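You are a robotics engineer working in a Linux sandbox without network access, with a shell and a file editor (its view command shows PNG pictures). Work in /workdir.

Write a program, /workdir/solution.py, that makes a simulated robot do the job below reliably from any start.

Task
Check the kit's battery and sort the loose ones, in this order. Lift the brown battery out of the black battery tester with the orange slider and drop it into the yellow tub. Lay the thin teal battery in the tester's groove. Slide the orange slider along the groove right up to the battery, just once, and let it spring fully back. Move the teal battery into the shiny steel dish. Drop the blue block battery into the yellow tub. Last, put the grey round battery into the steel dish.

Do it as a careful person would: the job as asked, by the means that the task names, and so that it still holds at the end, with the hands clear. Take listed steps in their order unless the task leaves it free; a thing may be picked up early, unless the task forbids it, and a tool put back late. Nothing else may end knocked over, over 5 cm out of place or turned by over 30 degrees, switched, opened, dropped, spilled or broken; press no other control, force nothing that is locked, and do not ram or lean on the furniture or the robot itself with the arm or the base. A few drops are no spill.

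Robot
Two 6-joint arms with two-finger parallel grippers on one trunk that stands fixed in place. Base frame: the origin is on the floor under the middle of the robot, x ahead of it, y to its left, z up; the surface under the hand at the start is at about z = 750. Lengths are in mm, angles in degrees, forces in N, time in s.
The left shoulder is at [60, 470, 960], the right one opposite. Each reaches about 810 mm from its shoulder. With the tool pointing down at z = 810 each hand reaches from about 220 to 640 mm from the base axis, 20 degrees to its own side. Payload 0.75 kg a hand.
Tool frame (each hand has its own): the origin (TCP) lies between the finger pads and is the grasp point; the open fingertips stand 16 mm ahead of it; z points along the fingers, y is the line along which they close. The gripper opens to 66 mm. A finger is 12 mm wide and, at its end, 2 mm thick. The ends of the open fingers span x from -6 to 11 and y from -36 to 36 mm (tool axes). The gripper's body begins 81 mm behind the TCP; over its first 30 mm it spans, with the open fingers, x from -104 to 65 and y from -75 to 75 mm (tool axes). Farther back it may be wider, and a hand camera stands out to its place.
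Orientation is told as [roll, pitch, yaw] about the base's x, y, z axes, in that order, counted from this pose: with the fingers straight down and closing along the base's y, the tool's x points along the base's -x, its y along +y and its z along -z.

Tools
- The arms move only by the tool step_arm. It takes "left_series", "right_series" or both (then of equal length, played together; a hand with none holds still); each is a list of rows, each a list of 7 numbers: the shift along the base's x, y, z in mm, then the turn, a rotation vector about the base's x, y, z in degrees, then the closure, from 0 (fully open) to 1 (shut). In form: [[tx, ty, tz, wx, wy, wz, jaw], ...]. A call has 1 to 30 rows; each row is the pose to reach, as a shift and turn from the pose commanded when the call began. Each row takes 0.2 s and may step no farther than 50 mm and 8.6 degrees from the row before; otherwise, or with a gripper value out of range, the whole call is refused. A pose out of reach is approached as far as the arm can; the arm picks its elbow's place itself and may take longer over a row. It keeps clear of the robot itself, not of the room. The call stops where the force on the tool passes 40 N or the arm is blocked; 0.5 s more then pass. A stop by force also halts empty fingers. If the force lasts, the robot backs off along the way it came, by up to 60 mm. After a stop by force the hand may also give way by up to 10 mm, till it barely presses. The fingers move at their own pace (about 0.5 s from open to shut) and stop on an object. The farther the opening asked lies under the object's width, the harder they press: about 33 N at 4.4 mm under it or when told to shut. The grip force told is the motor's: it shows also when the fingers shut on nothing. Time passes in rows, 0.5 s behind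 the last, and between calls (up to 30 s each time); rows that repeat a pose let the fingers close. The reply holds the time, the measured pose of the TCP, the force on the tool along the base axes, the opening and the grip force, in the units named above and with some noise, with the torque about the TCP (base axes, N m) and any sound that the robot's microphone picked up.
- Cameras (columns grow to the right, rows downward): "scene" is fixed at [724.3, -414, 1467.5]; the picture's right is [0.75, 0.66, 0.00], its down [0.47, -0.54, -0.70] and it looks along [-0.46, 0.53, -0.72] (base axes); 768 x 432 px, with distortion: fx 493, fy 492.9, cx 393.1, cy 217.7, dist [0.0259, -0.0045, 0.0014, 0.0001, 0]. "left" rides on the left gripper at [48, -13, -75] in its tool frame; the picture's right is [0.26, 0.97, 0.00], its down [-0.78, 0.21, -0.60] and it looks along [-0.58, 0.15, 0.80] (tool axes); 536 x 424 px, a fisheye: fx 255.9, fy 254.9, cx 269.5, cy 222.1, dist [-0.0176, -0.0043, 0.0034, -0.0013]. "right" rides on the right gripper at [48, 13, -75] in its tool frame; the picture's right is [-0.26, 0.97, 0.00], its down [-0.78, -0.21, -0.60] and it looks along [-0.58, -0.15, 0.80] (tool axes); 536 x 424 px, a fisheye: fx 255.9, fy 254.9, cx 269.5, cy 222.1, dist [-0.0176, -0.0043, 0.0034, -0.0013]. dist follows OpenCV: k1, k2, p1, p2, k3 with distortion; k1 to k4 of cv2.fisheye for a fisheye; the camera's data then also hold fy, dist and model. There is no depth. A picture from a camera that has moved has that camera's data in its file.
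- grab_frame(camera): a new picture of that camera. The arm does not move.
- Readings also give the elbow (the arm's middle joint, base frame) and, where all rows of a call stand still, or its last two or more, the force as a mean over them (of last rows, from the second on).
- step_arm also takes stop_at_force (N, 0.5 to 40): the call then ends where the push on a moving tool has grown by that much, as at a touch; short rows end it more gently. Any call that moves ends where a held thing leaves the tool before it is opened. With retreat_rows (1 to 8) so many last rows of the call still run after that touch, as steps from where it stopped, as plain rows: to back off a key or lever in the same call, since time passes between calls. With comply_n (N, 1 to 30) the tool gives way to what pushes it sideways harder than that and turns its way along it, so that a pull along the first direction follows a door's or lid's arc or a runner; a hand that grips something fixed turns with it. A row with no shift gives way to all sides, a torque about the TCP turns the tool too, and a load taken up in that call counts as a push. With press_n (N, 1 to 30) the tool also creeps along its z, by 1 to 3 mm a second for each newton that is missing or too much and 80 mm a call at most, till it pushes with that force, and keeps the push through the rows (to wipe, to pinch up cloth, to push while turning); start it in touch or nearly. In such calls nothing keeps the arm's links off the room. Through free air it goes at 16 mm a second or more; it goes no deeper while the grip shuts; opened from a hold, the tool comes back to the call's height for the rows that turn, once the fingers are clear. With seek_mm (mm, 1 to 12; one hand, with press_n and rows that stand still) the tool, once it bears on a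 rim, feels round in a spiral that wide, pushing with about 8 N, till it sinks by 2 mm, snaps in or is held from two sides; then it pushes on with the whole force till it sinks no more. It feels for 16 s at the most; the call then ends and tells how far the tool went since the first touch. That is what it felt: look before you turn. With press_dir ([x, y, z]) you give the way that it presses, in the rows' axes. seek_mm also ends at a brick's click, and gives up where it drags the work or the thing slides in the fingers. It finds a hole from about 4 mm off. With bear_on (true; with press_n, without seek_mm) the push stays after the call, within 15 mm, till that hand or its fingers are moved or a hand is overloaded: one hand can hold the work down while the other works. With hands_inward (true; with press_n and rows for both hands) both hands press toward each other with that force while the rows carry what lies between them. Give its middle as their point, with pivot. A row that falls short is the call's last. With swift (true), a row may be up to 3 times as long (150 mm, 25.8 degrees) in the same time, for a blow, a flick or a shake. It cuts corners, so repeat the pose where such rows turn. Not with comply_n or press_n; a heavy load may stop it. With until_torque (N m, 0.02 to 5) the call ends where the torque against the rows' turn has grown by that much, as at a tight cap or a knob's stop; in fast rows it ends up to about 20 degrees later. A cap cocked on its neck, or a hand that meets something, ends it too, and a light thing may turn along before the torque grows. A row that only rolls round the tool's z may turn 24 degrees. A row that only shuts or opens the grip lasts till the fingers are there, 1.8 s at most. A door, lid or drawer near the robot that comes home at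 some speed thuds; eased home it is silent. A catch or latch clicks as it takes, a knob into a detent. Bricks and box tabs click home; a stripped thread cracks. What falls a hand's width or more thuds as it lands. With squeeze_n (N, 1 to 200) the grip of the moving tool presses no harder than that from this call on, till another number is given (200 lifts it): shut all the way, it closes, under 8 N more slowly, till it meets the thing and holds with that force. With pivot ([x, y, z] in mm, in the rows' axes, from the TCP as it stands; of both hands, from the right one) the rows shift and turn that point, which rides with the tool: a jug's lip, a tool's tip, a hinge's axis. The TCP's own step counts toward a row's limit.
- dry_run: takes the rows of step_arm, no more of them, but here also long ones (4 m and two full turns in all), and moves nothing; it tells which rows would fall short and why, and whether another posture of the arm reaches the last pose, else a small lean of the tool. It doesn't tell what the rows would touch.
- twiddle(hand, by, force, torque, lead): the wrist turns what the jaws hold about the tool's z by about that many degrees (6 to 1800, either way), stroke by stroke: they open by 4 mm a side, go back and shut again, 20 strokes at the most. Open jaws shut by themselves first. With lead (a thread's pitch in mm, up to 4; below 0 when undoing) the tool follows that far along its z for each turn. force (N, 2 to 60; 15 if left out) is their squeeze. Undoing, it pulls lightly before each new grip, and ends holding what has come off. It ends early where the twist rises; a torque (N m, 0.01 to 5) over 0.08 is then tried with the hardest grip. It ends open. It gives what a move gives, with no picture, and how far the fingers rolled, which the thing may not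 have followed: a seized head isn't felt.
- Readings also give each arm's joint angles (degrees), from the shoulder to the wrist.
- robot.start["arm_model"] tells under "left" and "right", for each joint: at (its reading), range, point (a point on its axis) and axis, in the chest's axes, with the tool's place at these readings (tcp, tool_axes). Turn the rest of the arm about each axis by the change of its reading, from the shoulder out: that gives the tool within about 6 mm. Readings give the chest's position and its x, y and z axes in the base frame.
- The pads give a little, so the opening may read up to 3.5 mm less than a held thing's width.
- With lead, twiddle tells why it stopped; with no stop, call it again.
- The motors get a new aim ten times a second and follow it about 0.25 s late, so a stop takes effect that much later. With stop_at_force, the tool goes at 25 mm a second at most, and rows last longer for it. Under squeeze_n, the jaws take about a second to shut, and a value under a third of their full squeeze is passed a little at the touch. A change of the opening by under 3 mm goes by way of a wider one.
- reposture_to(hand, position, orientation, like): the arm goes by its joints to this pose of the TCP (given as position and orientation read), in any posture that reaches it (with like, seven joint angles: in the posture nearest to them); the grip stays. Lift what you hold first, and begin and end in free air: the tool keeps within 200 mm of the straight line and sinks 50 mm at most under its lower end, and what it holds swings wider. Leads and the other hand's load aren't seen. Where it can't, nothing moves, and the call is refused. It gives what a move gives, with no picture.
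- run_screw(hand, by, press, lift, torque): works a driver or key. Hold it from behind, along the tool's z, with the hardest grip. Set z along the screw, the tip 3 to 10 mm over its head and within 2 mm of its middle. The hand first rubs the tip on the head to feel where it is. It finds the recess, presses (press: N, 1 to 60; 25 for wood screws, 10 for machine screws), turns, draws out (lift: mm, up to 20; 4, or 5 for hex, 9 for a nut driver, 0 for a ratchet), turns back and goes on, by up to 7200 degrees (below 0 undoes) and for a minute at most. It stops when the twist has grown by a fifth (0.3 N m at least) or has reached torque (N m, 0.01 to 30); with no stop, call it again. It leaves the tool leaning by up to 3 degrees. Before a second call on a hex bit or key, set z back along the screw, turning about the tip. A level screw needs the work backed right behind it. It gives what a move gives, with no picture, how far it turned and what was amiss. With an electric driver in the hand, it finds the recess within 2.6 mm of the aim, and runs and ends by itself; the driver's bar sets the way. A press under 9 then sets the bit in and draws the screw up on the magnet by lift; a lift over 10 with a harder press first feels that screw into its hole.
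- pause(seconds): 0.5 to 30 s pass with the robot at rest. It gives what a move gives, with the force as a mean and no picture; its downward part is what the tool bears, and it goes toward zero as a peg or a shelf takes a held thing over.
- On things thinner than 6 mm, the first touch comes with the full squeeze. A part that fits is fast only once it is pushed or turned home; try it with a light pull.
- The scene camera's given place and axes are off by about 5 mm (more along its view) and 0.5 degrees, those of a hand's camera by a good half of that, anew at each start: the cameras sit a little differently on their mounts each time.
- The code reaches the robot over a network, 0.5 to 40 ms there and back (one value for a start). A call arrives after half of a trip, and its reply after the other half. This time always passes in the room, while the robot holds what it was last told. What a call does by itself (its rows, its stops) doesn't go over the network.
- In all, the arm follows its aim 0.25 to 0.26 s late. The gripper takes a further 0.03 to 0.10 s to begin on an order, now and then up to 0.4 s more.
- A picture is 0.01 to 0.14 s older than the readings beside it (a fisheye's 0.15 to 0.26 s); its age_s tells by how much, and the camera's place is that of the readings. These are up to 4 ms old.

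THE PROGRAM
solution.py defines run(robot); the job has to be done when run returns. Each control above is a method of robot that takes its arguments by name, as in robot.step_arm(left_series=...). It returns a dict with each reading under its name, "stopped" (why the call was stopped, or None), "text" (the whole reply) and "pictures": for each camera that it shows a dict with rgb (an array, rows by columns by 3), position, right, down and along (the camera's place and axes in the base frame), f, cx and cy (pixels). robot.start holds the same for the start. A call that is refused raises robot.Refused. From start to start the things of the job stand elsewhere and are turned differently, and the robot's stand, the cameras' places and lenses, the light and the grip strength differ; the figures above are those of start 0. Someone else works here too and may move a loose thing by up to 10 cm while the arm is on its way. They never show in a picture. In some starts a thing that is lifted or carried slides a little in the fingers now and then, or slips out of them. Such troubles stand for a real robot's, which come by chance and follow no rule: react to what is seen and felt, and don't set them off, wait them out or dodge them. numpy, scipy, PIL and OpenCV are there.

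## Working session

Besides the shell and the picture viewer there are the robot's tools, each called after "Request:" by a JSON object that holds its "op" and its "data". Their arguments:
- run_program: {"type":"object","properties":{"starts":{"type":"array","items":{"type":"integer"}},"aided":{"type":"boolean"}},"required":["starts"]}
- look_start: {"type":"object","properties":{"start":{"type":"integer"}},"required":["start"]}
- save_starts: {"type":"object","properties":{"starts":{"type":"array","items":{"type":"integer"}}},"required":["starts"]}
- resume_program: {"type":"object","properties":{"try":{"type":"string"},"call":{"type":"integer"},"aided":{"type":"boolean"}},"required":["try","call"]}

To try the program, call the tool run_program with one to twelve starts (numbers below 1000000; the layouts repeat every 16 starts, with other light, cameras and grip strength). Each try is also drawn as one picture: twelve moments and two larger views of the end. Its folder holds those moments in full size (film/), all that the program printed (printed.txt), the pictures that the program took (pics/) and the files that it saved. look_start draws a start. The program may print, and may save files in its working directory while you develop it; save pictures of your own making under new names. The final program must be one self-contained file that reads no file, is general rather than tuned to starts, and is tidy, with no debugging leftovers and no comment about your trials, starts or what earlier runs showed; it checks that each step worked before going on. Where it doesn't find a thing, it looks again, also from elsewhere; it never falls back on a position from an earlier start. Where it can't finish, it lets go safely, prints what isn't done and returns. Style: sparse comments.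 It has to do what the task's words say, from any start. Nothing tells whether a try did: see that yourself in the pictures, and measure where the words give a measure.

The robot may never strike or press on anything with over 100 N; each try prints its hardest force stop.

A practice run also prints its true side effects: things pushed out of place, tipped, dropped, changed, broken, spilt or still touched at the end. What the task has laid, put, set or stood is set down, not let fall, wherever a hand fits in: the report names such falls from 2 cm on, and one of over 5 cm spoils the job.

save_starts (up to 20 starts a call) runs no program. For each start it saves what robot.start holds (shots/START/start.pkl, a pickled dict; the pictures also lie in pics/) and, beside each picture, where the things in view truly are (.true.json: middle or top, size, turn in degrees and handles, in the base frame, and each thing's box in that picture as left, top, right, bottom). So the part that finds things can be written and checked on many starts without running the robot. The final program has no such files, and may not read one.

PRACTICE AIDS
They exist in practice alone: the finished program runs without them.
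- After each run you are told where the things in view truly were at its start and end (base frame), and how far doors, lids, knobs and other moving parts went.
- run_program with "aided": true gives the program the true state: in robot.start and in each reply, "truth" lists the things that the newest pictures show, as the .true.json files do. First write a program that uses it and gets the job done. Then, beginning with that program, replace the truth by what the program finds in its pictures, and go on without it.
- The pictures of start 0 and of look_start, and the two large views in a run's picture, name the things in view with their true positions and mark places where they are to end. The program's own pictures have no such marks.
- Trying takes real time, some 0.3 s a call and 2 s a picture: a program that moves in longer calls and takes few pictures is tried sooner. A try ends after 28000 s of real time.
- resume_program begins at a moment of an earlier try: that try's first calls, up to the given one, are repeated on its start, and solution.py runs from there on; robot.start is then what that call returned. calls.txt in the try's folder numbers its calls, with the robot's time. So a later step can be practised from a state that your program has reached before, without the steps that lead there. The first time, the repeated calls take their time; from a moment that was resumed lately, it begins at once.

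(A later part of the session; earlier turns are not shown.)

View /tmp/m115.png

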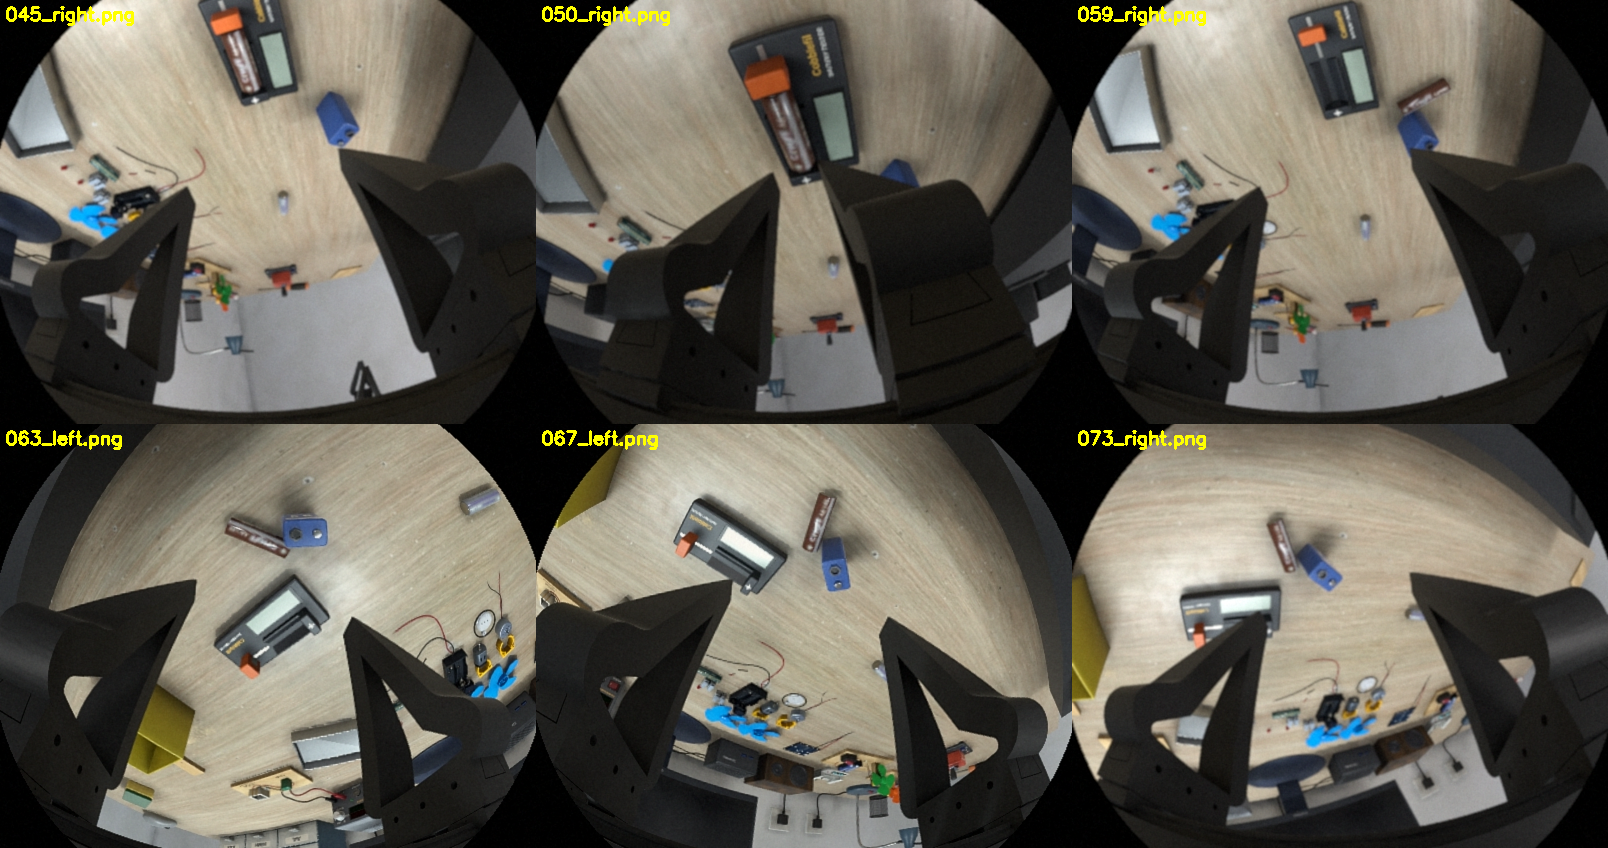

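View /tmp/m110.png

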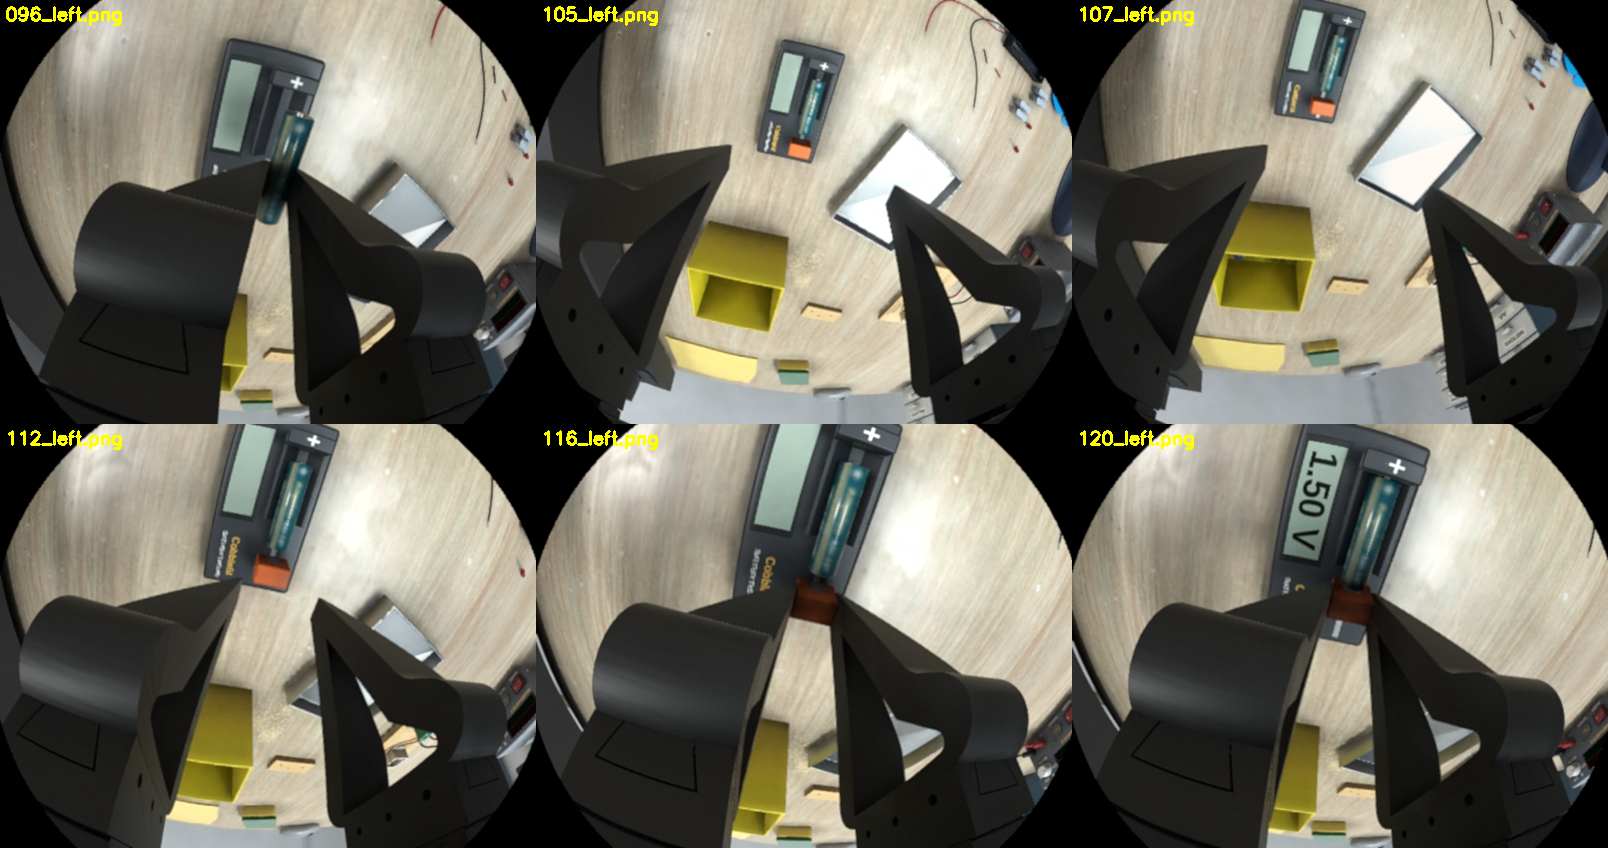

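View /tmp/m109.png

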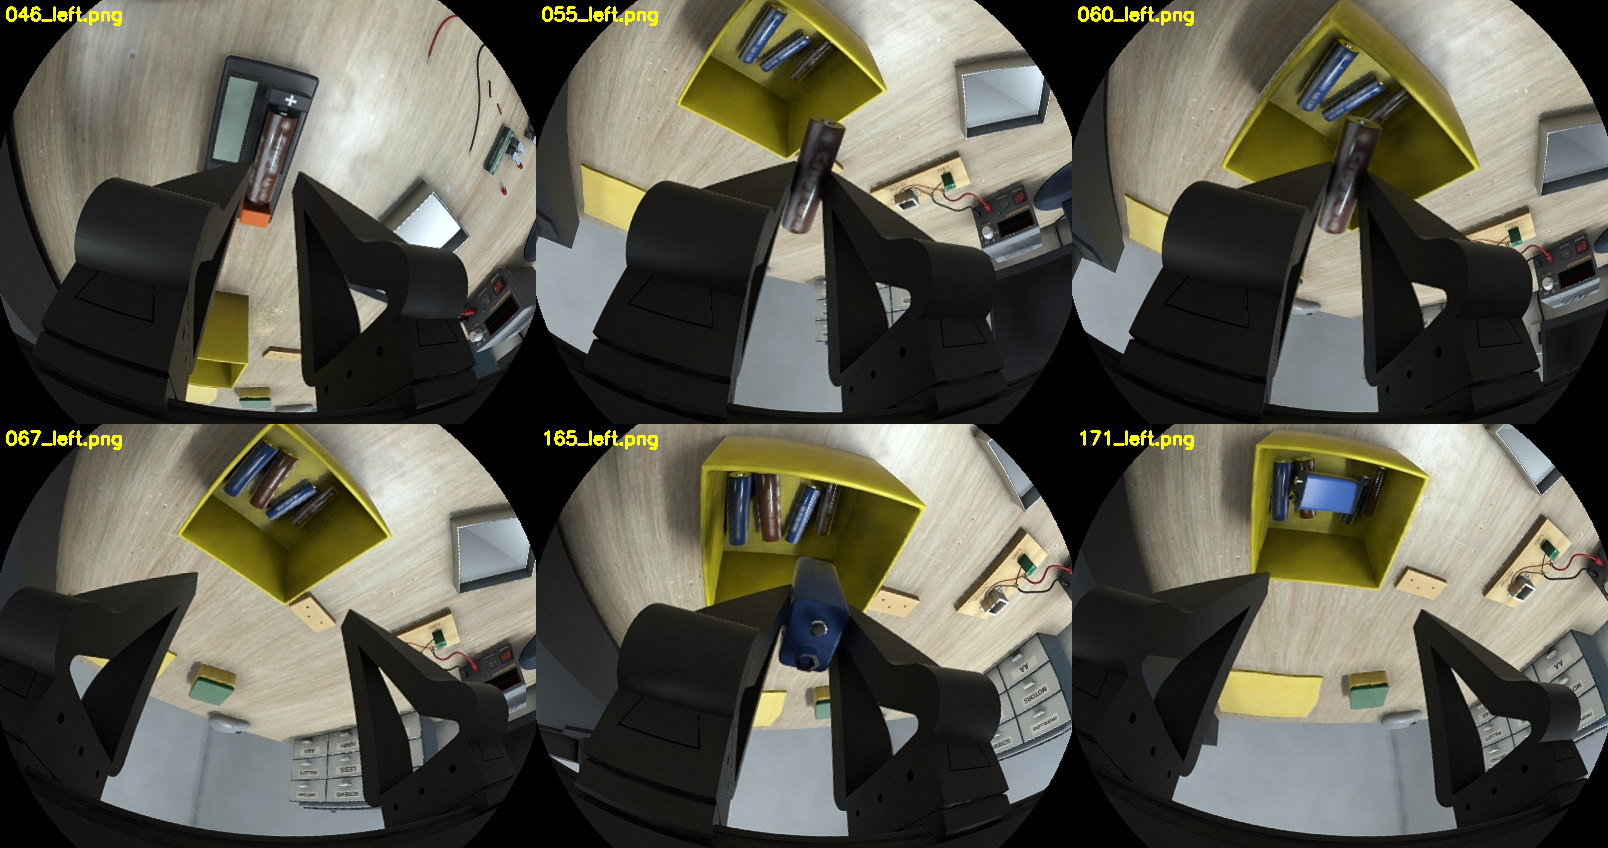

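```bash
cd /workdir; cat runs/029_start115/pics/050_right.json | cut -c1-600; echo; cat > dev/lows.py <<'E'
import sys,glob,json,os
for d in sorted(glob.glob('runs/'+sys.argv[1])):
    out=[];scene=0
    for f in sorted(glob.glob(d+'/pics/*.json')):
        if 'true' in f: continue
        n,cam=os.path.basename(f)[:-5].split('_')
        if cam=='scene': scene+=int(n)>0; continue
        p=json.load(open(f))['position']
        if int(n)>36 and p[2]<915: out.append(f'{n}{cam[0]}({p[0]:.0f},{p[1]:.0f})')
    print(d[5:],'scene',scene,'low',len(out),' '.join(out) if len(sys.argv)>2 else '')
E
python3 dev/lows.py '02[89]*' v
```

```text
{"position": [353.8, -9.2, 866.8], "right": [-0.9787, 0.2023, 0.0373], "down": [0.1426, 0.5366, 0.8317], "along": [0.1482, 0.8192, -0.554], "f": 255.9, "cx": 269.5, "cy": 222.1, "fy": 254.9, "dist": [-0.0176, -0.0043, 0.0034, -0.0013], "model": "fisheye", "age_s": 0.194}

028_start100 scene 0 low 14 045r(405,-52) 069r(466,-49) 079l(565,145) 092l(401,86) 109l(408,49) 113l(412,47) 117l(413,60) 132r(404,-44) 144r(472,-123) 159r(288,95) 173r(346,-178) 191l(402,246) 216r(280,-56) 228r(460,-88)
028_start101 scene 0 low 13 049r(363,-17) 082l(527,181) 095l(361,122) 110l(365,84) 115l(368,79) 118l(369,93) 135r(368,-11) 147r(481,-157) 164l(263,161) 176l(306,-56) 193l(312,193) 220r(286,-49) 232r(445,-138)
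028_start102 scene 0 low 13 050r(359,-18) 082l(523,180) 095l(356,116) 112l(352,79) 116l(358,76) 119l(358,89) 132l(353,129) 144l(431,66) 160l(262,186) 172l(301,-57) 188l(399,276) 200l(315,266) 214l(492,-23)
028_start103 scene 0 low 13 050r(355,-13) 082l(524,179) 095l(357,116) 112l(361,77) 116l(364,75) 120l(365,90) 136r(362,-10) 148r(431,-179) 164l(247,164) 176l(300,-59) 192l(306,214) 219r(285,-48) 231r(437,-143)
028_start104 scene 0 low 15 046l(404,152) 060l(344,-27) 077l(573,218) 090l(405,156) 106l(410,118) 110l(411,116) 114l(416,116) 118l(419,128) 130l(422,184) 143l(507,96) 159l(306,266) 171l(387,-18) 188l(356,345) 212l(292,81) 224l(547,116)
028_start105 scene 0 low 13 049r(361,-18) 073r(429,-23) 083l(521,170) 096l(353,111) 112l(359,73) 116l(363,69) 120l(364,83) 132l(363,141) 145l(451,62) 159l(242,142) 172l(291,-66) 188l(381,264) 203l(431,24)
028_start106 scene 0 low 12 049r(350,-9) 085l(526,179) 098l(355,117) 114l(358,78) 119l(362,76) 122l(364,91) 135l(365,145) 147l(458,53) 163l(252,175) 174l(300,-59) 191l(340,300) 215l(537,-3)
028_start107 scene 0 low 13 047l(349,162) 061l(297,-18) 078l(528,230) 091l(352,167) 108l(353,127) 112l(358,124) 116l(360,137) 128l(357,192) 141l(491,93) 156l(278,257) 167l(319,-5) 192l(322,326) 206l(500,91)
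029_start108 scene 0 low 13 051r(352,-49) 074r(444,-20) 085l(524,142) 098l(356,78) 113l(356,42) 117l(360,39) 121l(361,54) 137r(353,-40) 150r(476,-179) 166r(251,72) 194l(323,280) 219r(273,-46) 231r(442,-199)
029_start109 scene 0 low 13 046l(351,156) 060l(295,-22) 077l(530,222) 090l(353,157) 105l(359,121) 110l(364,118) 113l(365,130) 126l(365,171) 138l(438,83) 154l(269,242) 165l(318,-15) 182l(307,206) 195l(438,24)
029_start110 scene 1 low 16 047l(358,160) 062l(303,-20) 079l(524,219) 083l(524,215) 096l(363,155) 112l(365,122) 116l(369,121) 120l(370,134) 132l(370,175) 158l(290,215) 175l(482,-34) 191l(233,238) 203l(306,-19) 220l(344,394) 247r(280,-22) 260r(447,-96)
029_start111 scene 0 low 13 047l(347,149) 061l(288,-27) 079l(526,212) 092l(347,149) 108l(353,117) 113l(356,114) 116l(357,128) 129l(357,169) 147l(426,84) 163l(265,248) 175l(310,-17) 191l(335,276) 203l(434,67)
029_start112 scene 0 low 14 049r(361,-21) 082l(521,167) 095l(356,108) 112l(359,69) 116l(362,68) 120l(362,82) 136r(369,-16) 148r(462,-150) 164l(252,162) 176l(293,-70) 193l(358,388) 208l(325,334) 219l(373,-29) 222l(384,-33)
029_start113 scene 0 low 12 050r(357,-18) 082l(522,177) 095l(355,117) 110l(355,78) 115l(360,76) 118l(360,91) 131l(358,132) 143l(448,78) 158l(260,187) 170l(296,-60) 186l(358,243) 199l(477,-28)
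029_start114 scene 0 low 13 046l(355,158) 059l(301,-22) 077l(535,224) 090l(354,162) 106l(363,122) 110l(368,120) 114l(368,134) 126l(368,174) 139l(447,122) 154l(256,219) 165l(301,-24) 182l(312,370) 195l(491,6)
029_start115 scene 0 low 18 050r(354,-9) 077r(225,84) 093r(308,-134) 112l(519,164) 124l(348,106) 140l(356,66) 144l(359,63) 148l(359,78) 160l(356,146) 169l(462,40) 173l(466,44) 188l(271,94) 200l(290,-70) 217l(372,338) 240l(286,38) 257l(291,39) 266l(452,11) 269l(458,11)
```

Request:
{"op": "run_program", "data": {"starts": [2116,2117,2118,2119,2120,2121,2122,2123]}}

```text
start 2116: the program ran to its end; ended at 476 s after 260 calls; force stops 0; side effects: none; picture: runs/030_start2116/film.png
truly, at the start (base frame, mm): double-a battery middle [420.0, 11.0, 771.0], turned -90.0 degrees; spent battery tub middle [395.0, -180.0, 785.0], turned -90.0 degrees; triple-a battery middle [599.0, 74.0, 755.0], turned -90.0 degrees; tester groove top [420.0, 11.0, 764.0], turned -90.0 degrees; tester slider middle [420.0, -22.0, 773.0], slid to -0.0 (shut 0.0, open 14.0); steel parts dish middle [517.0, -61.0, 758.0], turned 81.0 degrees; block battery middle [350.0, 93.0, 774.0], turned -9.0 degrees; rechargeable battery middle [410.0, 202.0, 757.0], turned -105.0 degrees; double-a battery middle [375.0, -180.0, 760.0], turned -82.0 degrees; triple-a battery middle [398.0, -183.0, 758.0], turned -99.0 degrees; triple-a battery middle [418.0, -174.0, 758.0], turned -86.0 degrees; battery tester middle [410.0, 10.0, 764.0], turned -90.0 degrees; drilled plywood offcut middle [515.0, -262.0, 754.0], turned -8.0 degrees; red holder lead middle [526.0, 136.0, 751.0]; black holder lead middle [555.0, 114.0, 751.0]; black motor lead middle [551.0, 235.0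, 751.0]
truly, at the end (base frame, mm): double-a battery middle [419.0, -191.0, 760.0], turned 88.0 degrees; spent battery tub middle [395.0, -180.0, 785.0], turned -90.0 degrees; triple-a battery middle [491.0, -134.0, 757.0], turned -65.0 degrees; tester groove top [431.0, 22.0, 764.0], turned -90.0 degrees; tester slider middle [431.0, -11.0, 773.0], slid to -0.0 (shut 0.0, open 14.0); steel parts dish middle [499.0, -115.0, 758.0], turned 85.0 degrees; block battery middle [401.0, -174.0, 774.0], turned -2.0 degrees; rechargeable battery middle [519.0, -90.0, 759.0], turned -66.0 degrees; microfibre cloth middle [342.0, -582.0, 753.0], its own corners [[239.0, -475.0, 753.0], [233.0, -679.0, 753.0], [439.0, -686.0, 753.0], [445.0, -481.0, 754.0]], 100% lying open; sponge middle [530.0, -510.0, 766.0]; double-a battery middle [360.0, -182.0, 760.0], turned -88.0 degrees; triple-a battery middle [375.0, -179.0, 758.0], turned -94.0 degrees; drilled plywood offcut middle [515.0, -262.0, 754.0], turned -8.0 degrees; triple-a battery middle [432.0, -172.0, 758.0], turned -90.0 degrees; red motor lead middle [551.0, 241.0, 751.0]
truly, parts that move: tester slider slides from 0 (shut) to 14 (open) mm: -0 at the start, -0 to 12.7 on the way, -0 at the end; connector lever five turns from 0 (shut) to 16 (open) degrees: -0 at the start, -0 to -0 on the way, -0 at the end; connector lever seven turns from 0 (shut) to 16 (open) degrees: -0 at the start, -0 to -0 on the way, -0 at the end; holder second spring slides from 0 (shut) to 9 (open) mm: -0 at the start, -0 to -0 on the way, -0 at the end; sprung jaw slides from 0 (shut) to 3 (open) mm: -0 at the start, -0 to -0 on the way, -0 at the end; connector lever eight turns from 0 (shut) to 16 (open) degrees: -0 at the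 start, -0 to -0 on the way, -0 at the end; dynamo crank turns from 0 (shut) to 360 (open) degrees: 0 at the start, 0 to 0 on the way, 0 at the end; connector lever three turns from 0 (shut) to 16 (open) degrees: -0 at the start, -0 to -0 on the way, -0 at the end

start 2117: the program ran to its end; ended at 385 s after 206 calls; force stops 0; side effects: none; picture: runs/030_start2117/film.png
truly, at the start (base frame, mm): double-a battery middle [370.0, 61.0, 771.0], turned -90.0 degrees; spent battery tub middle [345.0, -130.0, 785.0], turned -90.0 degrees; triple-a battery middle [549.0, 124.0, 755.0], turned -90.0 degrees; tester groove top [370.0, 61.0, 764.0], turned -90.0 degrees; tester slider middle [370.0, 28.0, 773.0], slid to -0.0 (shut 0.0, open 14.0); steel parts dish middle [475.0, -81.0, 758.0], turned 24.0 degrees; block battery middle [307.0, 145.0, 774.0], turned -27.0 degrees; rechargeable battery middle [357.0, 194.0, 757.0], turned 170.0 degrees; double-a battery middle [325.0, -130.0, 760.0], turned -82.0 degrees; triple-a battery middle [348.0, -133.0, 758.0], turned -99.0 degrees; triple-a battery middle [368.0, -124.0, 758.0], turned -86.0 degrees; battery tester middle [360.0, 60.0, 764.0], turned -90.0 degrees; drilled plywood offcut middle [465.0, -212.0, 754.0], turned -8.0 degrees; red holder lead middle [476.0, 186.0, 751.0]; black holder lead middle [505.0, 164.0, 751.0]; large pulley middle [515.0, 256.0, 751.0], turned -103.0 degrees
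truly, at the end (base frame, mm): double-a battery middle [324.0, -118.0, 760.0], turned -89.0 degrees; spent battery tub middle [345.0, -130.0, 785.0], turned -90.0 degrees; triple-a battery middle [498.0, -80.0, 757.0], turned -126.0 degrees; tester groove top [370.0, 62.0, 764.0], turned -91.0 degrees; tester slider middle [369.0, 28.0, 773.0], slid to -0.0 (shut 0.0, open 14.0); steel parts dish middle [474.0, -77.0, 758.0], turned 24.0 degrees; block battery middle [344.0, -131.0, 774.0], turned 1.0 degrees; rechargeable battery middle [458.0, -77.0, 759.0], turned 54.0 degrees; microfibre cloth middle [292.0, -532.0, 753.0], its own corners [[189.0, -425.0, 753.0], [183.0, -629.0, 753.0], [389.0, -636.0, 753.0], [395.0, -431.0, 754.0]], 100% lying open; sponge middle [480.0, -460.0, 766.0]; dynamo crank middle [457.0, 687.0, 818.0], turned to 0.0 degrees (shut 0.0, open 360.0); propeller middle [589.0, 571.0, 810.0], turned -82.0 degrees; red motor lead middle [501.0, 291.0, 751.0]; black motor lead middle [501.0, 285.0, 751.0]; hand dynamo middle [460.0, 720.0, 773.0], turned -95.0 degrees; fan switch middle [613.0, 477.0, 776.0], turned to -14.0 degrees (shut -14.0, open 14.0)
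truly, parts that move: tester slider slides from 0 (shut) to 14 (open) mm: -0 at the start, -0 to 12.7 on the way, -0 at the end; connector lever seven turns from 0 (shut) to 16 (open) degrees: -0 at the start, -0 to -0 on the way, -0 at the end; connector lever five turns from 0 (shut) to 16 (open) degrees: -0 at the start, -0 to -0 on the way, -0 at the end; holder second spring slides from 0 (shut) to 9 (open) mm: -0 at the start, -0 to -0 on the way, -0 at the end; dynamo crank turns from 0 (shut) to 360 (open) degrees: 0 at the start, 0 to 0 on the way, 0 at the end; round motor shaft turns from 0 (shut) to 360 (open) degrees: -0 at the start, -0 to -0 on the way, -0 at the end; sprung jaw slides from 0 (shut) to 3 (open) mm: -0 at the start, -0 to -0 on the way, -0 at the end; fan switch turns from -14 (shut) to 14 (open) degrees: -14 at the start, -14 to -14 on the way, -14 at the end

start 2118: the program ran to its end; ended at 340 s after 190 calls; force stops 0; side effects: none; picture: runs/030_start2118/film.png
truly, at the start (base frame, mm): double-a battery middle [370.0, 61.0, 771.0], turned -90.0 degrees; spent battery tub middle [345.0, -130.0, 785.0], turned -90.0 degrees; triple-a battery middle [549.0, 124.0, 755.0], turned -90.0 degrees; tester groove top [370.0, 61.0, 764.0], turned -90.0 degrees; tester slider middle [370.0, 28.0, 773.0], slid to -0.0 (shut 0.0, open 14.0); steel parts dish middle [470.0, -17.0, 758.0], turned -8.0 degrees; block battery middle [299.0, 151.0, 774.0], turned -64.0 degrees; rechargeable battery middle [370.0, 206.0, 757.0], turned -127.0 degrees; double-a battery middle [325.0, -130.0, 760.0], turned -82.0 degrees; triple-a battery middle [348.0, -133.0, 758.0], turned -99.0 degrees; triple-a battery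 middle [368.0, -124.0, 758.0], turned -86.0 degrees; battery tester middle [360.0, 60.0, 764.0], turned -90.0 degrees; red holder lead middle [476.0, 186.0, 751.0]; black motor lead middle [501.0, 285.0, 751.0]; red motor lead middle [501.0, 291.0, 751.0]; large pulley middle [515.0, 256.0, 751.0], turned -103.0 degrees
truly, at the end (base frame, mm): double-a battery middle [346.0, -124.0, 760.0], turned -98.0 degrees; spent battery tub middle [345.0, -130.0, 785.0], turned -90.0 degrees; triple-a battery middle [453.0, -7.0, 757.0], turned -98.0 degrees; tester groove top [372.0, 58.0, 764.0], turned -90.0 degrees; tester slider middle [373.0, 24.0, 773.0], slid to -0.0 (shut 0.0, open 14.0); steel parts dish middle [468.0, -18.0, 758.0], turned -8.0 degrees; block battery middle [367.0, -152.0, 785.0], turned -30.0 degrees; rechargeable battery middle [497.0, -22.0, 759.0], turned -98.0 degrees; microfibre cloth middle [292.0, -532.0, 753.0], its own corners [[189.0, -425.0, 753.0], [183.0, -629.0, 753.0], [389.0, -636.0, 753.0], [395.0, -431.0, 754.0]], 100% lying open; sponge middle [480.0, -460.0, 766.0]; dynamo crank middle [457.0, 687.0, 818.0], turned to 0.0 degrees (shut 0.0, open 360.0); propeller middle [589.0, 571.0, 810.0], turned -82.0 degrees; red motor lead middle [501.0, 291.0, 751.0]; black motor lead middle [501.0, 285.0, 751.0]; hand dynamo middle [460.0, 720.0, 773.0], turned -95.0 degrees; fan switch middle [613.0, 477.0, 776.0], turned to -14.0 degrees (shut -14.0, open 14.0)
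truly, parts that move: tester slider slides from 0 (shut) to 14 (open) mm: -0 at the start, -0 to 12.7 on the way, -0 at the end; connector lever seven turns from 0 (shut) to 16 (open) degrees: -0 at the start, -0 to -0 on the way, -0 at the end; connector lever five turns from 0 (shut) to 16 (open) degrees: -0 at the start, -0 to -0 on the way, -0 at the end; holder second spring slides from 0 (shut) to 9 (open) mm: -0 at the start, -0 to -0 on the way, -0 at the end; dynamo crank turns from 0 (shut) to 360 (open) degrees: 0 at the start, 0 to 0 on the way, 0 at the end; fan switch turns from -14 (shut) to 14 (open) degrees: -14 at the start, -14 to -14 on the way, -14 at the end; connector lever eight turns from 0 (shut) to 16 (open) degrees: -0 at the start, -0 to -0 on the way, -0 at the end; sprung jaw slides from 0 (shut) to 3 (open) mm: -0 at the start, -0 to -0 on the way, -0 at the end

start 2119: the program ran to its end; ended at 379 s after 205 calls; force stops 0; side effects: none; picture: runs/030_start2119/film.png
truly, at the start (base frame, mm): double-a battery middle [370.0, 61.0, 771.0], turned -90.0 degrees; spent battery tub middle [345.0, -130.0, 785.0], turned -90.0 degrees; triple-a battery middle [549.0, 124.0, 755.0], turned -90.0 degrees; tester groove top [370.0, 61.0, 764.0], turned -90.0 degrees; tester slider middle [370.0, 28.0, 773.0], slid to -0.0 (shut 0.0, open 14.0); steel parts dish middle [472.0, -113.0, 758.0], turned 114.0 degrees; block battery middle [293.0, 166.0, 774.0], turned 169.0 degrees; rechargeable battery middle [350.0, 233.0, 757.0], turned 10.0 degrees; double-a battery middle [325.0, -130.0, 760.0], turned -82.0 degrees; triple-a battery middle [348.0, -133.0, 758.0], turned -99.0 degrees; triple-a battery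 middle [368.0, -124.0, 758.0], turned -86.0 degrees; battery tester middle [360.0, 60.0, 764.0], turned -90.0 degrees; drilled plywood offcut middle [465.0, -212.0, 754.0], turned -8.0 degrees; red holder lead middle [476.0, 186.0, 751.0]; black motor lead middle [501.0, 285.0, 751.0]; red motor lead middle [501.0, 291.0, 751.0]
truly, at the end (base frame, mm): double-a battery middle [325.0, -124.0, 760.0], turned -89.0 degrees; spent battery tub middle [345.0, -130.0, 785.0], turned -90.0 degrees; triple-a battery middle [491.0, -126.0, 757.0], turned -125.0 degrees; tester groove top [378.0, 65.0, 764.0], turned -90.0 degrees; tester slider middle [378.0, 32.0, 773.0], slid to -0.0 (shut 0.0, open 14.0); steel parts dish middle [473.0, -112.0, 758.0], turned 114.0 degrees; block battery middle [356.0, -151.0, 772.0], turned -173.0 degrees; rechargeable battery middle [456.0, -97.0, 759.0], turned -96.0 degrees; microfibre cloth middle [292.0, -532.0, 753.0], its own corners [[189.0, -425.0, 753.0], [183.0, -629.0, 753.0], [389.0, -636.0, 753.0], [395.0, -431.0, 754.0]], 100% lying open; sponge middle [480.0, -460.0, 766.0]; red motor lead middle [501.0, 291.0, 751.0]; black motor lead middle [501.0, 285.0, 751.0]; large pulley middle [515.0, 256.0, 751.0], turned -103.0 degrees; drilled plywood offcut middle [465.0, -212.0, 754.0], turned -8.0 degrees; round motor middle [546.0, 284.0, 756.0], turned -90.0 degrees; drive belt middle [520.0, 256.0, 751.0]
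truly, parts that move: tester slider slides from 0 (shut) to 14 (open) mm: -0 at the start, -0 to 12.7 on the way, -0 at the end; connector lever five turns from 0 (shut) to 16 (open) degrees: -0 at the start, -0 to -0 on the way, -0 at the end; connector lever eight turns from 0 (shut) to 16 (open) degrees: -0 at the start, -0 to -0 on the way, -0 at the end; connector lever seven turns from 0 (shut) to 16 (open) degrees: -0 at the start, -0 to -0 on the way, -0 at the end; holder second spring slides from 0 (shut) to 9 (open) mm: -0 at the start, -0 to -0 on the way, -0 at the end; round motor shaft turns from 0 (shut) to 360 (open) degrees: -0 at the start, -0 to -0 on the way, -0 at the end; sprung jaw slides from 0 (shut) to 3 (open) mm: -0 at the start, -0 to -0 on the way, -0 at the end; dynamo crank turns from 0 (shut) to 360 (open) degrees: 0 at the start, 0 to 0 on the way, 0 at the end

start 2120: the program ran to its end; ended at 388 s after 208 calls; force stops 0; side effects: none; picture: runs/030_start2120/film.png
truly, at the start (base frame, mm): double-a battery middle [420.0, 111.0, 771.0], turned -90.0 degrees; spent battery tub middle [395.0, -80.0, 785.0], turned -90.0 degrees; triple-a battery middle [599.0, 174.0, 755.0], turned -90.0 degrees; tester groove top [420.0, 111.0, 764.0], turned -90.0 degrees; tester slider middle [420.0, 78.0, 773.0], slid to -0.0 (shut 0.0, open 14.0); steel parts dish middle [587.0, 49.0, 758.0], turned -153.0 degrees; block battery middle [307.0, 224.0, 774.0], turned 73.0 degrees; rechargeable battery middle [406.0, 366.0, 757.0], turned 12.0 degrees; double-a battery middle [375.0, -80.0, 760.0], turned -82.0 degrees; triple-a battery middle [398.0, -83.0, 758.0], turned -99.0 degrees; triple-a battery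 middle [418.0, -74.0, 758.0], turned -86.0 degrees; battery tester middle [410.0, 110.0, 764.0], turned -90.0 degrees; drilled plywood offcut middle [515.0, -162.0, 754.0], turned -8.0 degrees; large pulley middle [565.0, 306.0, 751.0], turned -103.0 degrees; drive belt middle [570.0, 306.0, 751.0]; round motor middle [596.0, 333.0, 756.0], turned -90.0 degrees
truly, at the end (base frame, mm): double-a battery middle [374.0, -82.0, 760.0], turned -90.0 degrees; spent battery tub middle [396.0, -80.0, 785.0], turned -90.0 degrees; triple-a battery middle [565.0, 46.0, 757.0], turned -64.0 degrees; tester groove top [424.0, 110.0, 764.0], turned -91.0 degrees; tester slider middle [423.0, 76.0, 773.0], slid to -0.0 (shut 0.0, open 14.0); steel parts dish middle [585.0, 47.0, 758.0], turned -153.0 degrees; block battery middle [414.0, -105.0, 769.0], turned 92.0 degrees; rechargeable battery middle [608.0, 54.0, 759.0], turned 117.0 degrees; microfibre cloth middle [342.0, -482.0, 753.0], its own corners [[239.0, -375.0, 753.0], [233.0, -579.0, 753.0], [439.0, -586.0, 753.0], [445.0, -381.0, 754.0]], 100% lying open; sponge middle [530.0, -410.0, 766.0]; dynamo crank middle [507.0, 737.0, 818.0], turned to 0.0 degrees (shut 0.0, open 360.0); large pulley middle [565.0, 306.0, 751.0], turned -103.0 degrees; drive belt middle [570.0, 306.0, 751.0]; round motor middle [596.0, 333.0, 756.0], turned -90.0 degrees; propeller middle [639.0, 621.0, 810.0], turned -82.0 degrees; red holder lead middle [526.0, 236.0, 751.0]
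truly, parts that move: tester slider slides from 0 (shut) to 14 (open) mm: -0 at the start, -0 to 12.7 on the way, -0 at the end; connector lever seven turns from 0 (shut) to 16 (open) degrees: -0 at the start, -0 to -0 on the way, -0 at the end; connector lever five turns from 0 (shut) to 16 (open) degrees: -0 at the start, -0 to -0 on the way, -0 at the end; holder second spring slides from 0 (shut) to 9 (open) mm: -0 at the start, -0 to -0 on the way, -0 at the end; dynamo crank turns from 0 (shut) to 360 (open) degrees: 0 at the start, 0 to 0 on the way, 0 at the end; sprung jaw slides from 0 (shut) to 3 (open) mm: -0 at the start, -0 to -0 on the way, -0 at the end; connector lever eight turns from 0 (shut) to 16 (open) degrees: -0 at the start, -0 to -0 on the way, -0 at the end; connector lever six turns from 0 (shut) to 16 (open) degrees: -0 at the start, -0 to -0 on the way, -0 at the end

start 2121: the program ran to its end; ended at 318 s after 185 calls; force stops 0; side effects: none; picture: runs/030_start2121/film.png
truly, at the start (base frame, mm): double-a battery middle [370.0, 61.0, 771.0], turned -90.0 degrees; spent battery tub middle [345.0, -130.0, 785.0], turned -90.0 degrees; triple-a battery middle [549.0, 124.0, 755.0], turned -90.0 degrees; tester groove top [370.0, 61.0, 764.0], turned -90.0 degrees; tester slider middle [370.0, 28.0, 773.0], slid to -0.0 (shut 0.0, open 14.0); steel parts dish middle [513.0, 4.0, 758.0], turned -133.0 degrees; block battery middle [262.0, 175.0, 774.0], turned 45.0 degrees; rechargeable battery middle [374.0, 194.0, 757.0], turned -110.0 degrees; double-a battery middle [325.0, -130.0, 760.0], turned -82.0 degrees; triple-a battery middle [348.0, -133.0, 758.0], turned -99.0 degrees; triple-a battery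 middle [368.0, -124.0, 758.0], turned -86.0 degrees; drilled plywood offcut middle [465.0, -212.0, 754.0], turned -8.0 degrees; battery tester middle [360.0, 60.0, 764.0], turned -90.0 degrees; test jig middle [595.0, -145.0, 764.0], turned -94.0 degrees; sprung jaw middle [601.0, -174.0, 767.0], slid to -0.0 (shut 0.0, open 3.0); red holder lead middle [476.0, 186.0, 751.0]
truly, at the end (base frame, mm): double-a battery middle [328.0, -125.0, 760.0], turned -84.0 degrees; spent battery tub middle [345.0, -130.0, 785.0], turned -90.0 degrees; triple-a battery middle [523.0, 24.0, 757.0], turned -42.0 degrees; tester groove top [377.0, 59.0, 764.0], turned -90.0 degrees; tester slider middle [377.0, 26.0, 773.0], slid to -0.0 (shut 0.0, open 14.0); steel parts dish middle [518.0, 5.0, 758.0], turned -133.0 degrees; block battery middle [348.0, -117.0, 761.0], turned -174.0 degrees; rechargeable battery middle [502.0, -12.0, 759.0], turned -43.0 degrees; microfibre cloth middle [292.0, -532.0, 753.0], its own corners [[189.0, -425.0, 753.0], [183.0, -629.0, 753.0], [389.0, -636.0, 753.0], [395.0, -431.0, 754.0]], 100% lying open; sponge middle [480.0, -460.0, 766.0]; red motor lead middle [501.0, 291.0, 751.0]; black motor lead middle [501.0, 285.0, 751.0]; drilled plywood offcut middle [465.0, -212.0, 754.0], turned -8.0 degrees; large pulley middle [515.0, 256.0, 751.0], turned -103.0 degrees; round motor middle [546.0, 284.0, 756.0], turned -90.0 degrees; drive belt middle [520.0, 256.0, 751.0]
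truly, parts that move: tester slider slides from 0 (shut) to 14 (open) mm: -0 at the start, -0 to 12.7 on the way, -0 at the end; sprung jaw slides from 0 (shut) to 3 (open) mm: -0 at the start, -0 to -0 on the way, -0 at the end; holder second spring slides from 0 (shut) to 9 (open) mm: -0 at the start, -0 to -0 on the way, -0 at the end; connector lever seven turns from 0 (shut) to 16 (open) degrees: -0 at the start, -0 to -0 on the way, -0 at the end; connector lever five turns from 0 (shut) to 16 (open) degrees: -0 at the start, -0 to -0 on the way, -0 at the end; connector lever eight turns from 0 (shut) to 16 (open) degrees: -0 at the start, -0 to -0 on the way, -0 at the end; round motor shaft turns from 0 (shut) to 360 (open) degrees: -0 at the start, -0 to -0 on the way, -0 at the end; connector lever six turns from 0 (shut) to 16 (open) degrees: -0 at the start, -0 to -0 on the way, -0 at the end

start 2122: the program ran to its end; ended at 366 s after 195 calls; force stops 0; side effects: none; picture: runs/030_start2122/film.png
truly, at the start (base frame, mm): double-a battery middle [370.0, 61.0, 771.0], turned -90.0 degrees; spent battery tub middle [345.0, -130.0, 785.0], turned -90.0 degrees; triple-a battery middle [549.0, 124.0, 755.0], turned -90.0 degrees; tester groove top [370.0, 61.0, 764.0], turned -90.0 degrees; tester slider middle [370.0, 28.0, 773.0], slid to -0.0 (shut 0.0, open 14.0); steel parts dish middle [527.0, -1.0, 758.0], turned -91.0 degrees; block battery middle [288.0, 175.0, 774.0], turned -19.0 degrees; rechargeable battery middle [341.0, 313.0, 757.0], turned -169.0 degrees; double-a battery middle [325.0, -130.0, 760.0], turned -82.0 degrees; triple-a battery middle [348.0, -133.0, 758.0], turned -99.0 degrees;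 triple-a battery middle [368.0, -124.0, 758.0], turned -86.0 degrees; battery tester middle [360.0, 60.0, 764.0], turned -90.0 degrees; red holder lead middle [476.0, 186.0, 751.0]; drilled plywood offcut middle [465.0, -212.0, 754.0], turned -8.0 degrees; black holder lead middle [505.0, 164.0, 751.0]; holder second spring middle [538.0, 190.0, 758.0], slid to -0.0 (shut 0.0, open 9.0)
truly, at the end (base frame, mm): double-a battery middle [325.0, -128.0, 760.0], turned -87.0 degrees; spent battery tub middle [345.0, -130.0, 785.0], turned -90.0 degrees; triple-a battery middle [529.0, 19.0, 757.0], turned -31.0 degrees; tester groove top [376.0, 60.0, 764.0], turned -90.0 degrees; tester slider middle [376.0, 27.0, 773.0], slid to -0.0 (shut 0.0, open 14.0); steel parts dish middle [528.0, -1.0, 758.0], turned -91.0 degrees; block battery middle [345.0, -141.0, 769.0], turned -89.0 degrees; rechargeable battery middle [531.0, -22.0, 759.0], turned 149.0 degrees; microfibre cloth middle [292.0, -532.0, 753.0], its own corners [[189.0, -425.0, 753.0], [183.0, -629.0, 753.0], [389.0, -636.0, 753.0], [395.0, -431.0, 754.0]], 100% lying open; sponge middle [480.0, -460.0, 766.0]; dynamo crank middle [457.0, 687.0, 818.0], turned to 0.0 degrees (shut 0.0, open 360.0); propeller middle [589.0, 571.0, 810.0], turned -82.0 degrees; red motor lead middle [501.0, 291.0, 751.0]; black motor lead middle [501.0, 285.0, 751.0]; hand dynamo middle [460.0, 720.0, 773.0], turned -95.0 degrees; fan switch middle [613.0, 477.0, 776.0], turned to -14.0 degrees (shut -14.0, open 14.0)
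truly, parts that move: tester slider slides from 0 (shut) to 14 (open) mm: -0 at the start, -0 to 12.7 on the way, -0 at the end; holder second spring slides from 0 (shut) to 9 (open) mm: -0 at the start, -0 to -0 on the way, -0 at the end; connector lever seven turns from 0 (shut) to 16 (open) degrees: -0 at the start, -0 to -0 on the way, -0 at the end; connector lever five turns from 0 (shut) to 16 (open) degrees: -0 at the start, -0 to -0 on the way, -0 at the end; dynamo crank turns from 0 (shut) to 360 (open) degrees: 0 at the start, 0 to 0 on the way, 0 at the end; fan switch turns from -14 (shut) to 14 (open) degrees: -14 at the start, -14 to -14 on the way, -14 at the end; connector lever eight turns from 0 (shut) to 16 (open) degrees: -0 at the start, -0 to -0 on the way, -0 at the end; sprung jaw slides from 0 (shut) to 3 (open) mm: -0 at the start, -0 to -0 on the way, -0 at the end

start 2123: the program ran to its end; ended at 338 s after 189 calls; force stops 0; side effects: none; picture: runs/030_start2123/film.png
truly, at the start (base frame, mm): double-a battery middle [370.0, 111.0, 771.0], turned -90.0 degrees; spent battery tub middle [345.0, -80.0, 785.0], turned -90.0 degrees; triple-a battery middle [549.0, 174.0, 755.0], turned -90.0 degrees; tester groove top [370.0, 111.0, 764.0], turned -90.0 degrees; tester slider middle [370.0, 78.0, 773.0], slid to -0.0 (shut 0.0, open 14.0); steel parts dish middle [569.0, 59.0, 758.0], turned 74.0 degrees; block battery middle [307.0, 214.0, 774.0], turned 102.0 degrees; rechargeable battery middle [351.0, 249.0, 757.0], turned 103.0 degrees; double-a battery middle [325.0, -80.0, 760.0], turned -82.0 degrees; triple-a battery middle [368.0, -74.0, 758.0], turned -86.0 degrees; triple-a battery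 middle [348.0, -83.0, 758.0], turned -99.0 degrees; drilled plywood offcut middle [465.0, -162.0, 754.0], turned -8.0 degrees; battery tester middle [360.0, 110.0, 764.0], turned -90.0 degrees; red holder lead middle [476.0, 236.0, 751.0]; black holder lead middle [505.0, 214.0, 751.0]; large pulley middle [515.0, 306.0, 751.0], turned -103.0 degrees
truly, at the end (base frame, mm): double-a battery middle [324.0, -81.0, 760.0], turned -90.0 degrees; spent battery tub middle [345.0, -80.0, 785.0], turned -90.0 degrees; triple-a battery middle [569.0, 82.0, 757.0], turned -16.0 degrees; tester groove top [372.0, 106.0, 764.0], turned -89.0 degrees; tester slider middle [373.0, 73.0, 773.0], slid to -0.0 (shut 0.0, open 14.0); steel parts dish middle [573.0, 61.0, 758.0], turned 74.0 degrees; block battery middle [359.0, -81.0, 768.0], turned 130.0 degrees; rechargeable battery middle [567.0, 36.0, 759.0], turned 135.0 degrees; microfibre cloth middle [292.0, -482.0, 753.0], its own corners [[189.0, -375.0, 753.0], [183.0, -579.0, 753.0], [389.0, -586.0, 753.0], [395.0, -381.0, 754.0]], 100% lying open; sponge middle [480.0, -410.0, 766.0]; red motor lead middle [502.0, 341.0, 751.0]; black motor lead middle [501.0, 335.0, 751.0]; dynamo crank middle [457.0, 737.0, 818.0], turned to 0.0 degrees (shut 0.0, open 360.0); large pulley middle [515.0, 306.0, 751.0], turned -103.0 degrees; drive belt middle [520.0, 306.0, 751.0]; round motor middle [546.0, 333.0, 756.0], turned -90.0 degrees
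truly, parts that move: tester slider slides from 0 (shut) to 14 (open) mm: -0 at the start, -0 to 12.7 on the way, -0 at the end; connector lever seven turns from 0 (shut) to 16 (open) degrees: -0 at the start, -0 to -0 on the way, -0 at the end; connector lever five turns from 0 (shut) to 16 (open) degrees: -0 at the start, -0 to -0 on the way, -0 at the end; connector lever eight turns from 0 (shut) to 16 (open) degrees: -0 at the start, -0 to -0 on the way, -0 at the end; holder second spring slides from 0 (shut) to 9 (open) mm: -0 at the start, -0 to -0 on the way, -0 at the end; dynamo crank turns from 0 (shut) to 360 (open) degrees: 0 at the start, 0 to 0 on the way, 0 at the end; round motor shaft turns from 0 (shut) to 360 (open) degrees: -0 at the start, -0 to -0 on the way, -0 at the end; sprung jaw slides from 0 (shut) to 3 (open) mm: -0 at the start, -0 to -0 on the way, -0 at the end
```

```bash
cd /workdir; for d in runs/030*; do echo -n "$d:$(wc -c < $d/printed.txt) "; done; echo; python3 dev/lows.py '030*' v; ls runs/030_start2116/pics | grep png | sed 's/.png//;s/_left/l/;s/_right/r/' | tr '\n' ' '
```

```text
runs/030_start2116:0 runs/030_start2117:0 runs/030_start2118:0 runs/030_start2119:0 runs/030_start2120:0 runs/030_start2121:0 runs/030_start2122:0 runs/030_start2123:0 
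030_start2116 scene 0 low 18 052r(406,-48) 075r(461,-41) 084l(564,144) 097l(401,85) 114l(412,46) 118l(410,48) 121l(410,62) 138r(412,-53) 158r(414,-58) 177r(404,-50) 180r(404,-48) 194r(420,-58) 206r(506,-206) 222r(291,97) 235r(345,-178) 253l(405,244) 278r(281,-38) 290r(503,-145)
030_start2117 scene 0 low 13 049r(364,-17) 082l(526,180) 095l(359,121) 111l(355,81) 116l(361,78) 119l(362,92) 136r(359,-14) 148r(447,-140) 165l(265,160) 177l(307,-56) 195l(305,196) 220r(284,-73) 233r(424,-113)
030_start2118 scene 0 low 13 050r(360,-18) 082l(522,182) 095l(357,118) 111l(354,79) 116l(356,78) 119l(358,92) 132l(356,131) 144l(433,64) 159l(264,186) 170l(303,-60) 186l(398,271) 199l(376,310) 214l(495,-23)
030_start2119 scene 0 low 13 049r(353,-13) 082l(524,178) 095l(355,118) 112l(359,80) 116l(363,75) 120l(364,91) 136r(361,-5) 148r(432,-176) 164l(245,166) 176l(300,-59) 194l(307,214) 220r(275,-50) 232r(436,-144)
030_start2120 scene 0 low 16 046l(404,152) 059l(344,-28) 076l(574,218) 080l(575,216) 093l(404,153) 109l(404,121) 114l(408,118) 117l(410,132) 130l(408,188) 142l(510,97) 158l(307,264) 170l(387,-20) 188l(356,345) 199l(450,387) 224l(294,85) 236l(549,114)
030_start2121 scene 0 low 12 054r(358,-17) 087l(520,170) 100l(351,110) 117l(353,70) 121l(358,68) 124l(358,83) 137l(356,138) 149l(449,63) 166l(240,143) 178l(292,-68) 195l(382,263) 210l(432,22)
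030_start2122 scene 0 low 14 049r(350,-9) 073r(410,-14) 083l(530,182) 096l(356,119) 112l(357,79) 117l(362,79) 120l(363,92) 133l(363,146) 145l(457,54) 161l(253,176) 173l(302,-58) 191l(341,301) 208l(320,224) 223l(453,16)
030_start2123 scene 0 low 16 046l(351,160) 060l(299,-17) 077l(528,228) 080l(529,225) 093l(355,164) 108l(353,123) 113l(356,123) 116l(357,137) 129l(353,189) 142l(492,91) 158l(276,257) 170l(319,-5) 187l(322,326) 200l(445,386) 211l(497,89) 214l(499,90)
000l 000r 000_scene 004l 007l 010l 013l 015l 021r 023r 026r 029r 031r 034r 036r 040l 047r 052r 059r 062r 065r 072r 075r 080l 084l 092l 094l 097l 107l 109l 114l 118l 121l 127l 132r 138r 148r 150r 152r 158r 168r 170r 172r 177r 180r 190r 194r 201r 203r 206r 214r 218r 222r 227r 230r 232r 235r 241r 246l 248l 253l 259l 261l 269l 273r 278r 284r 286r 290r 297r 
```

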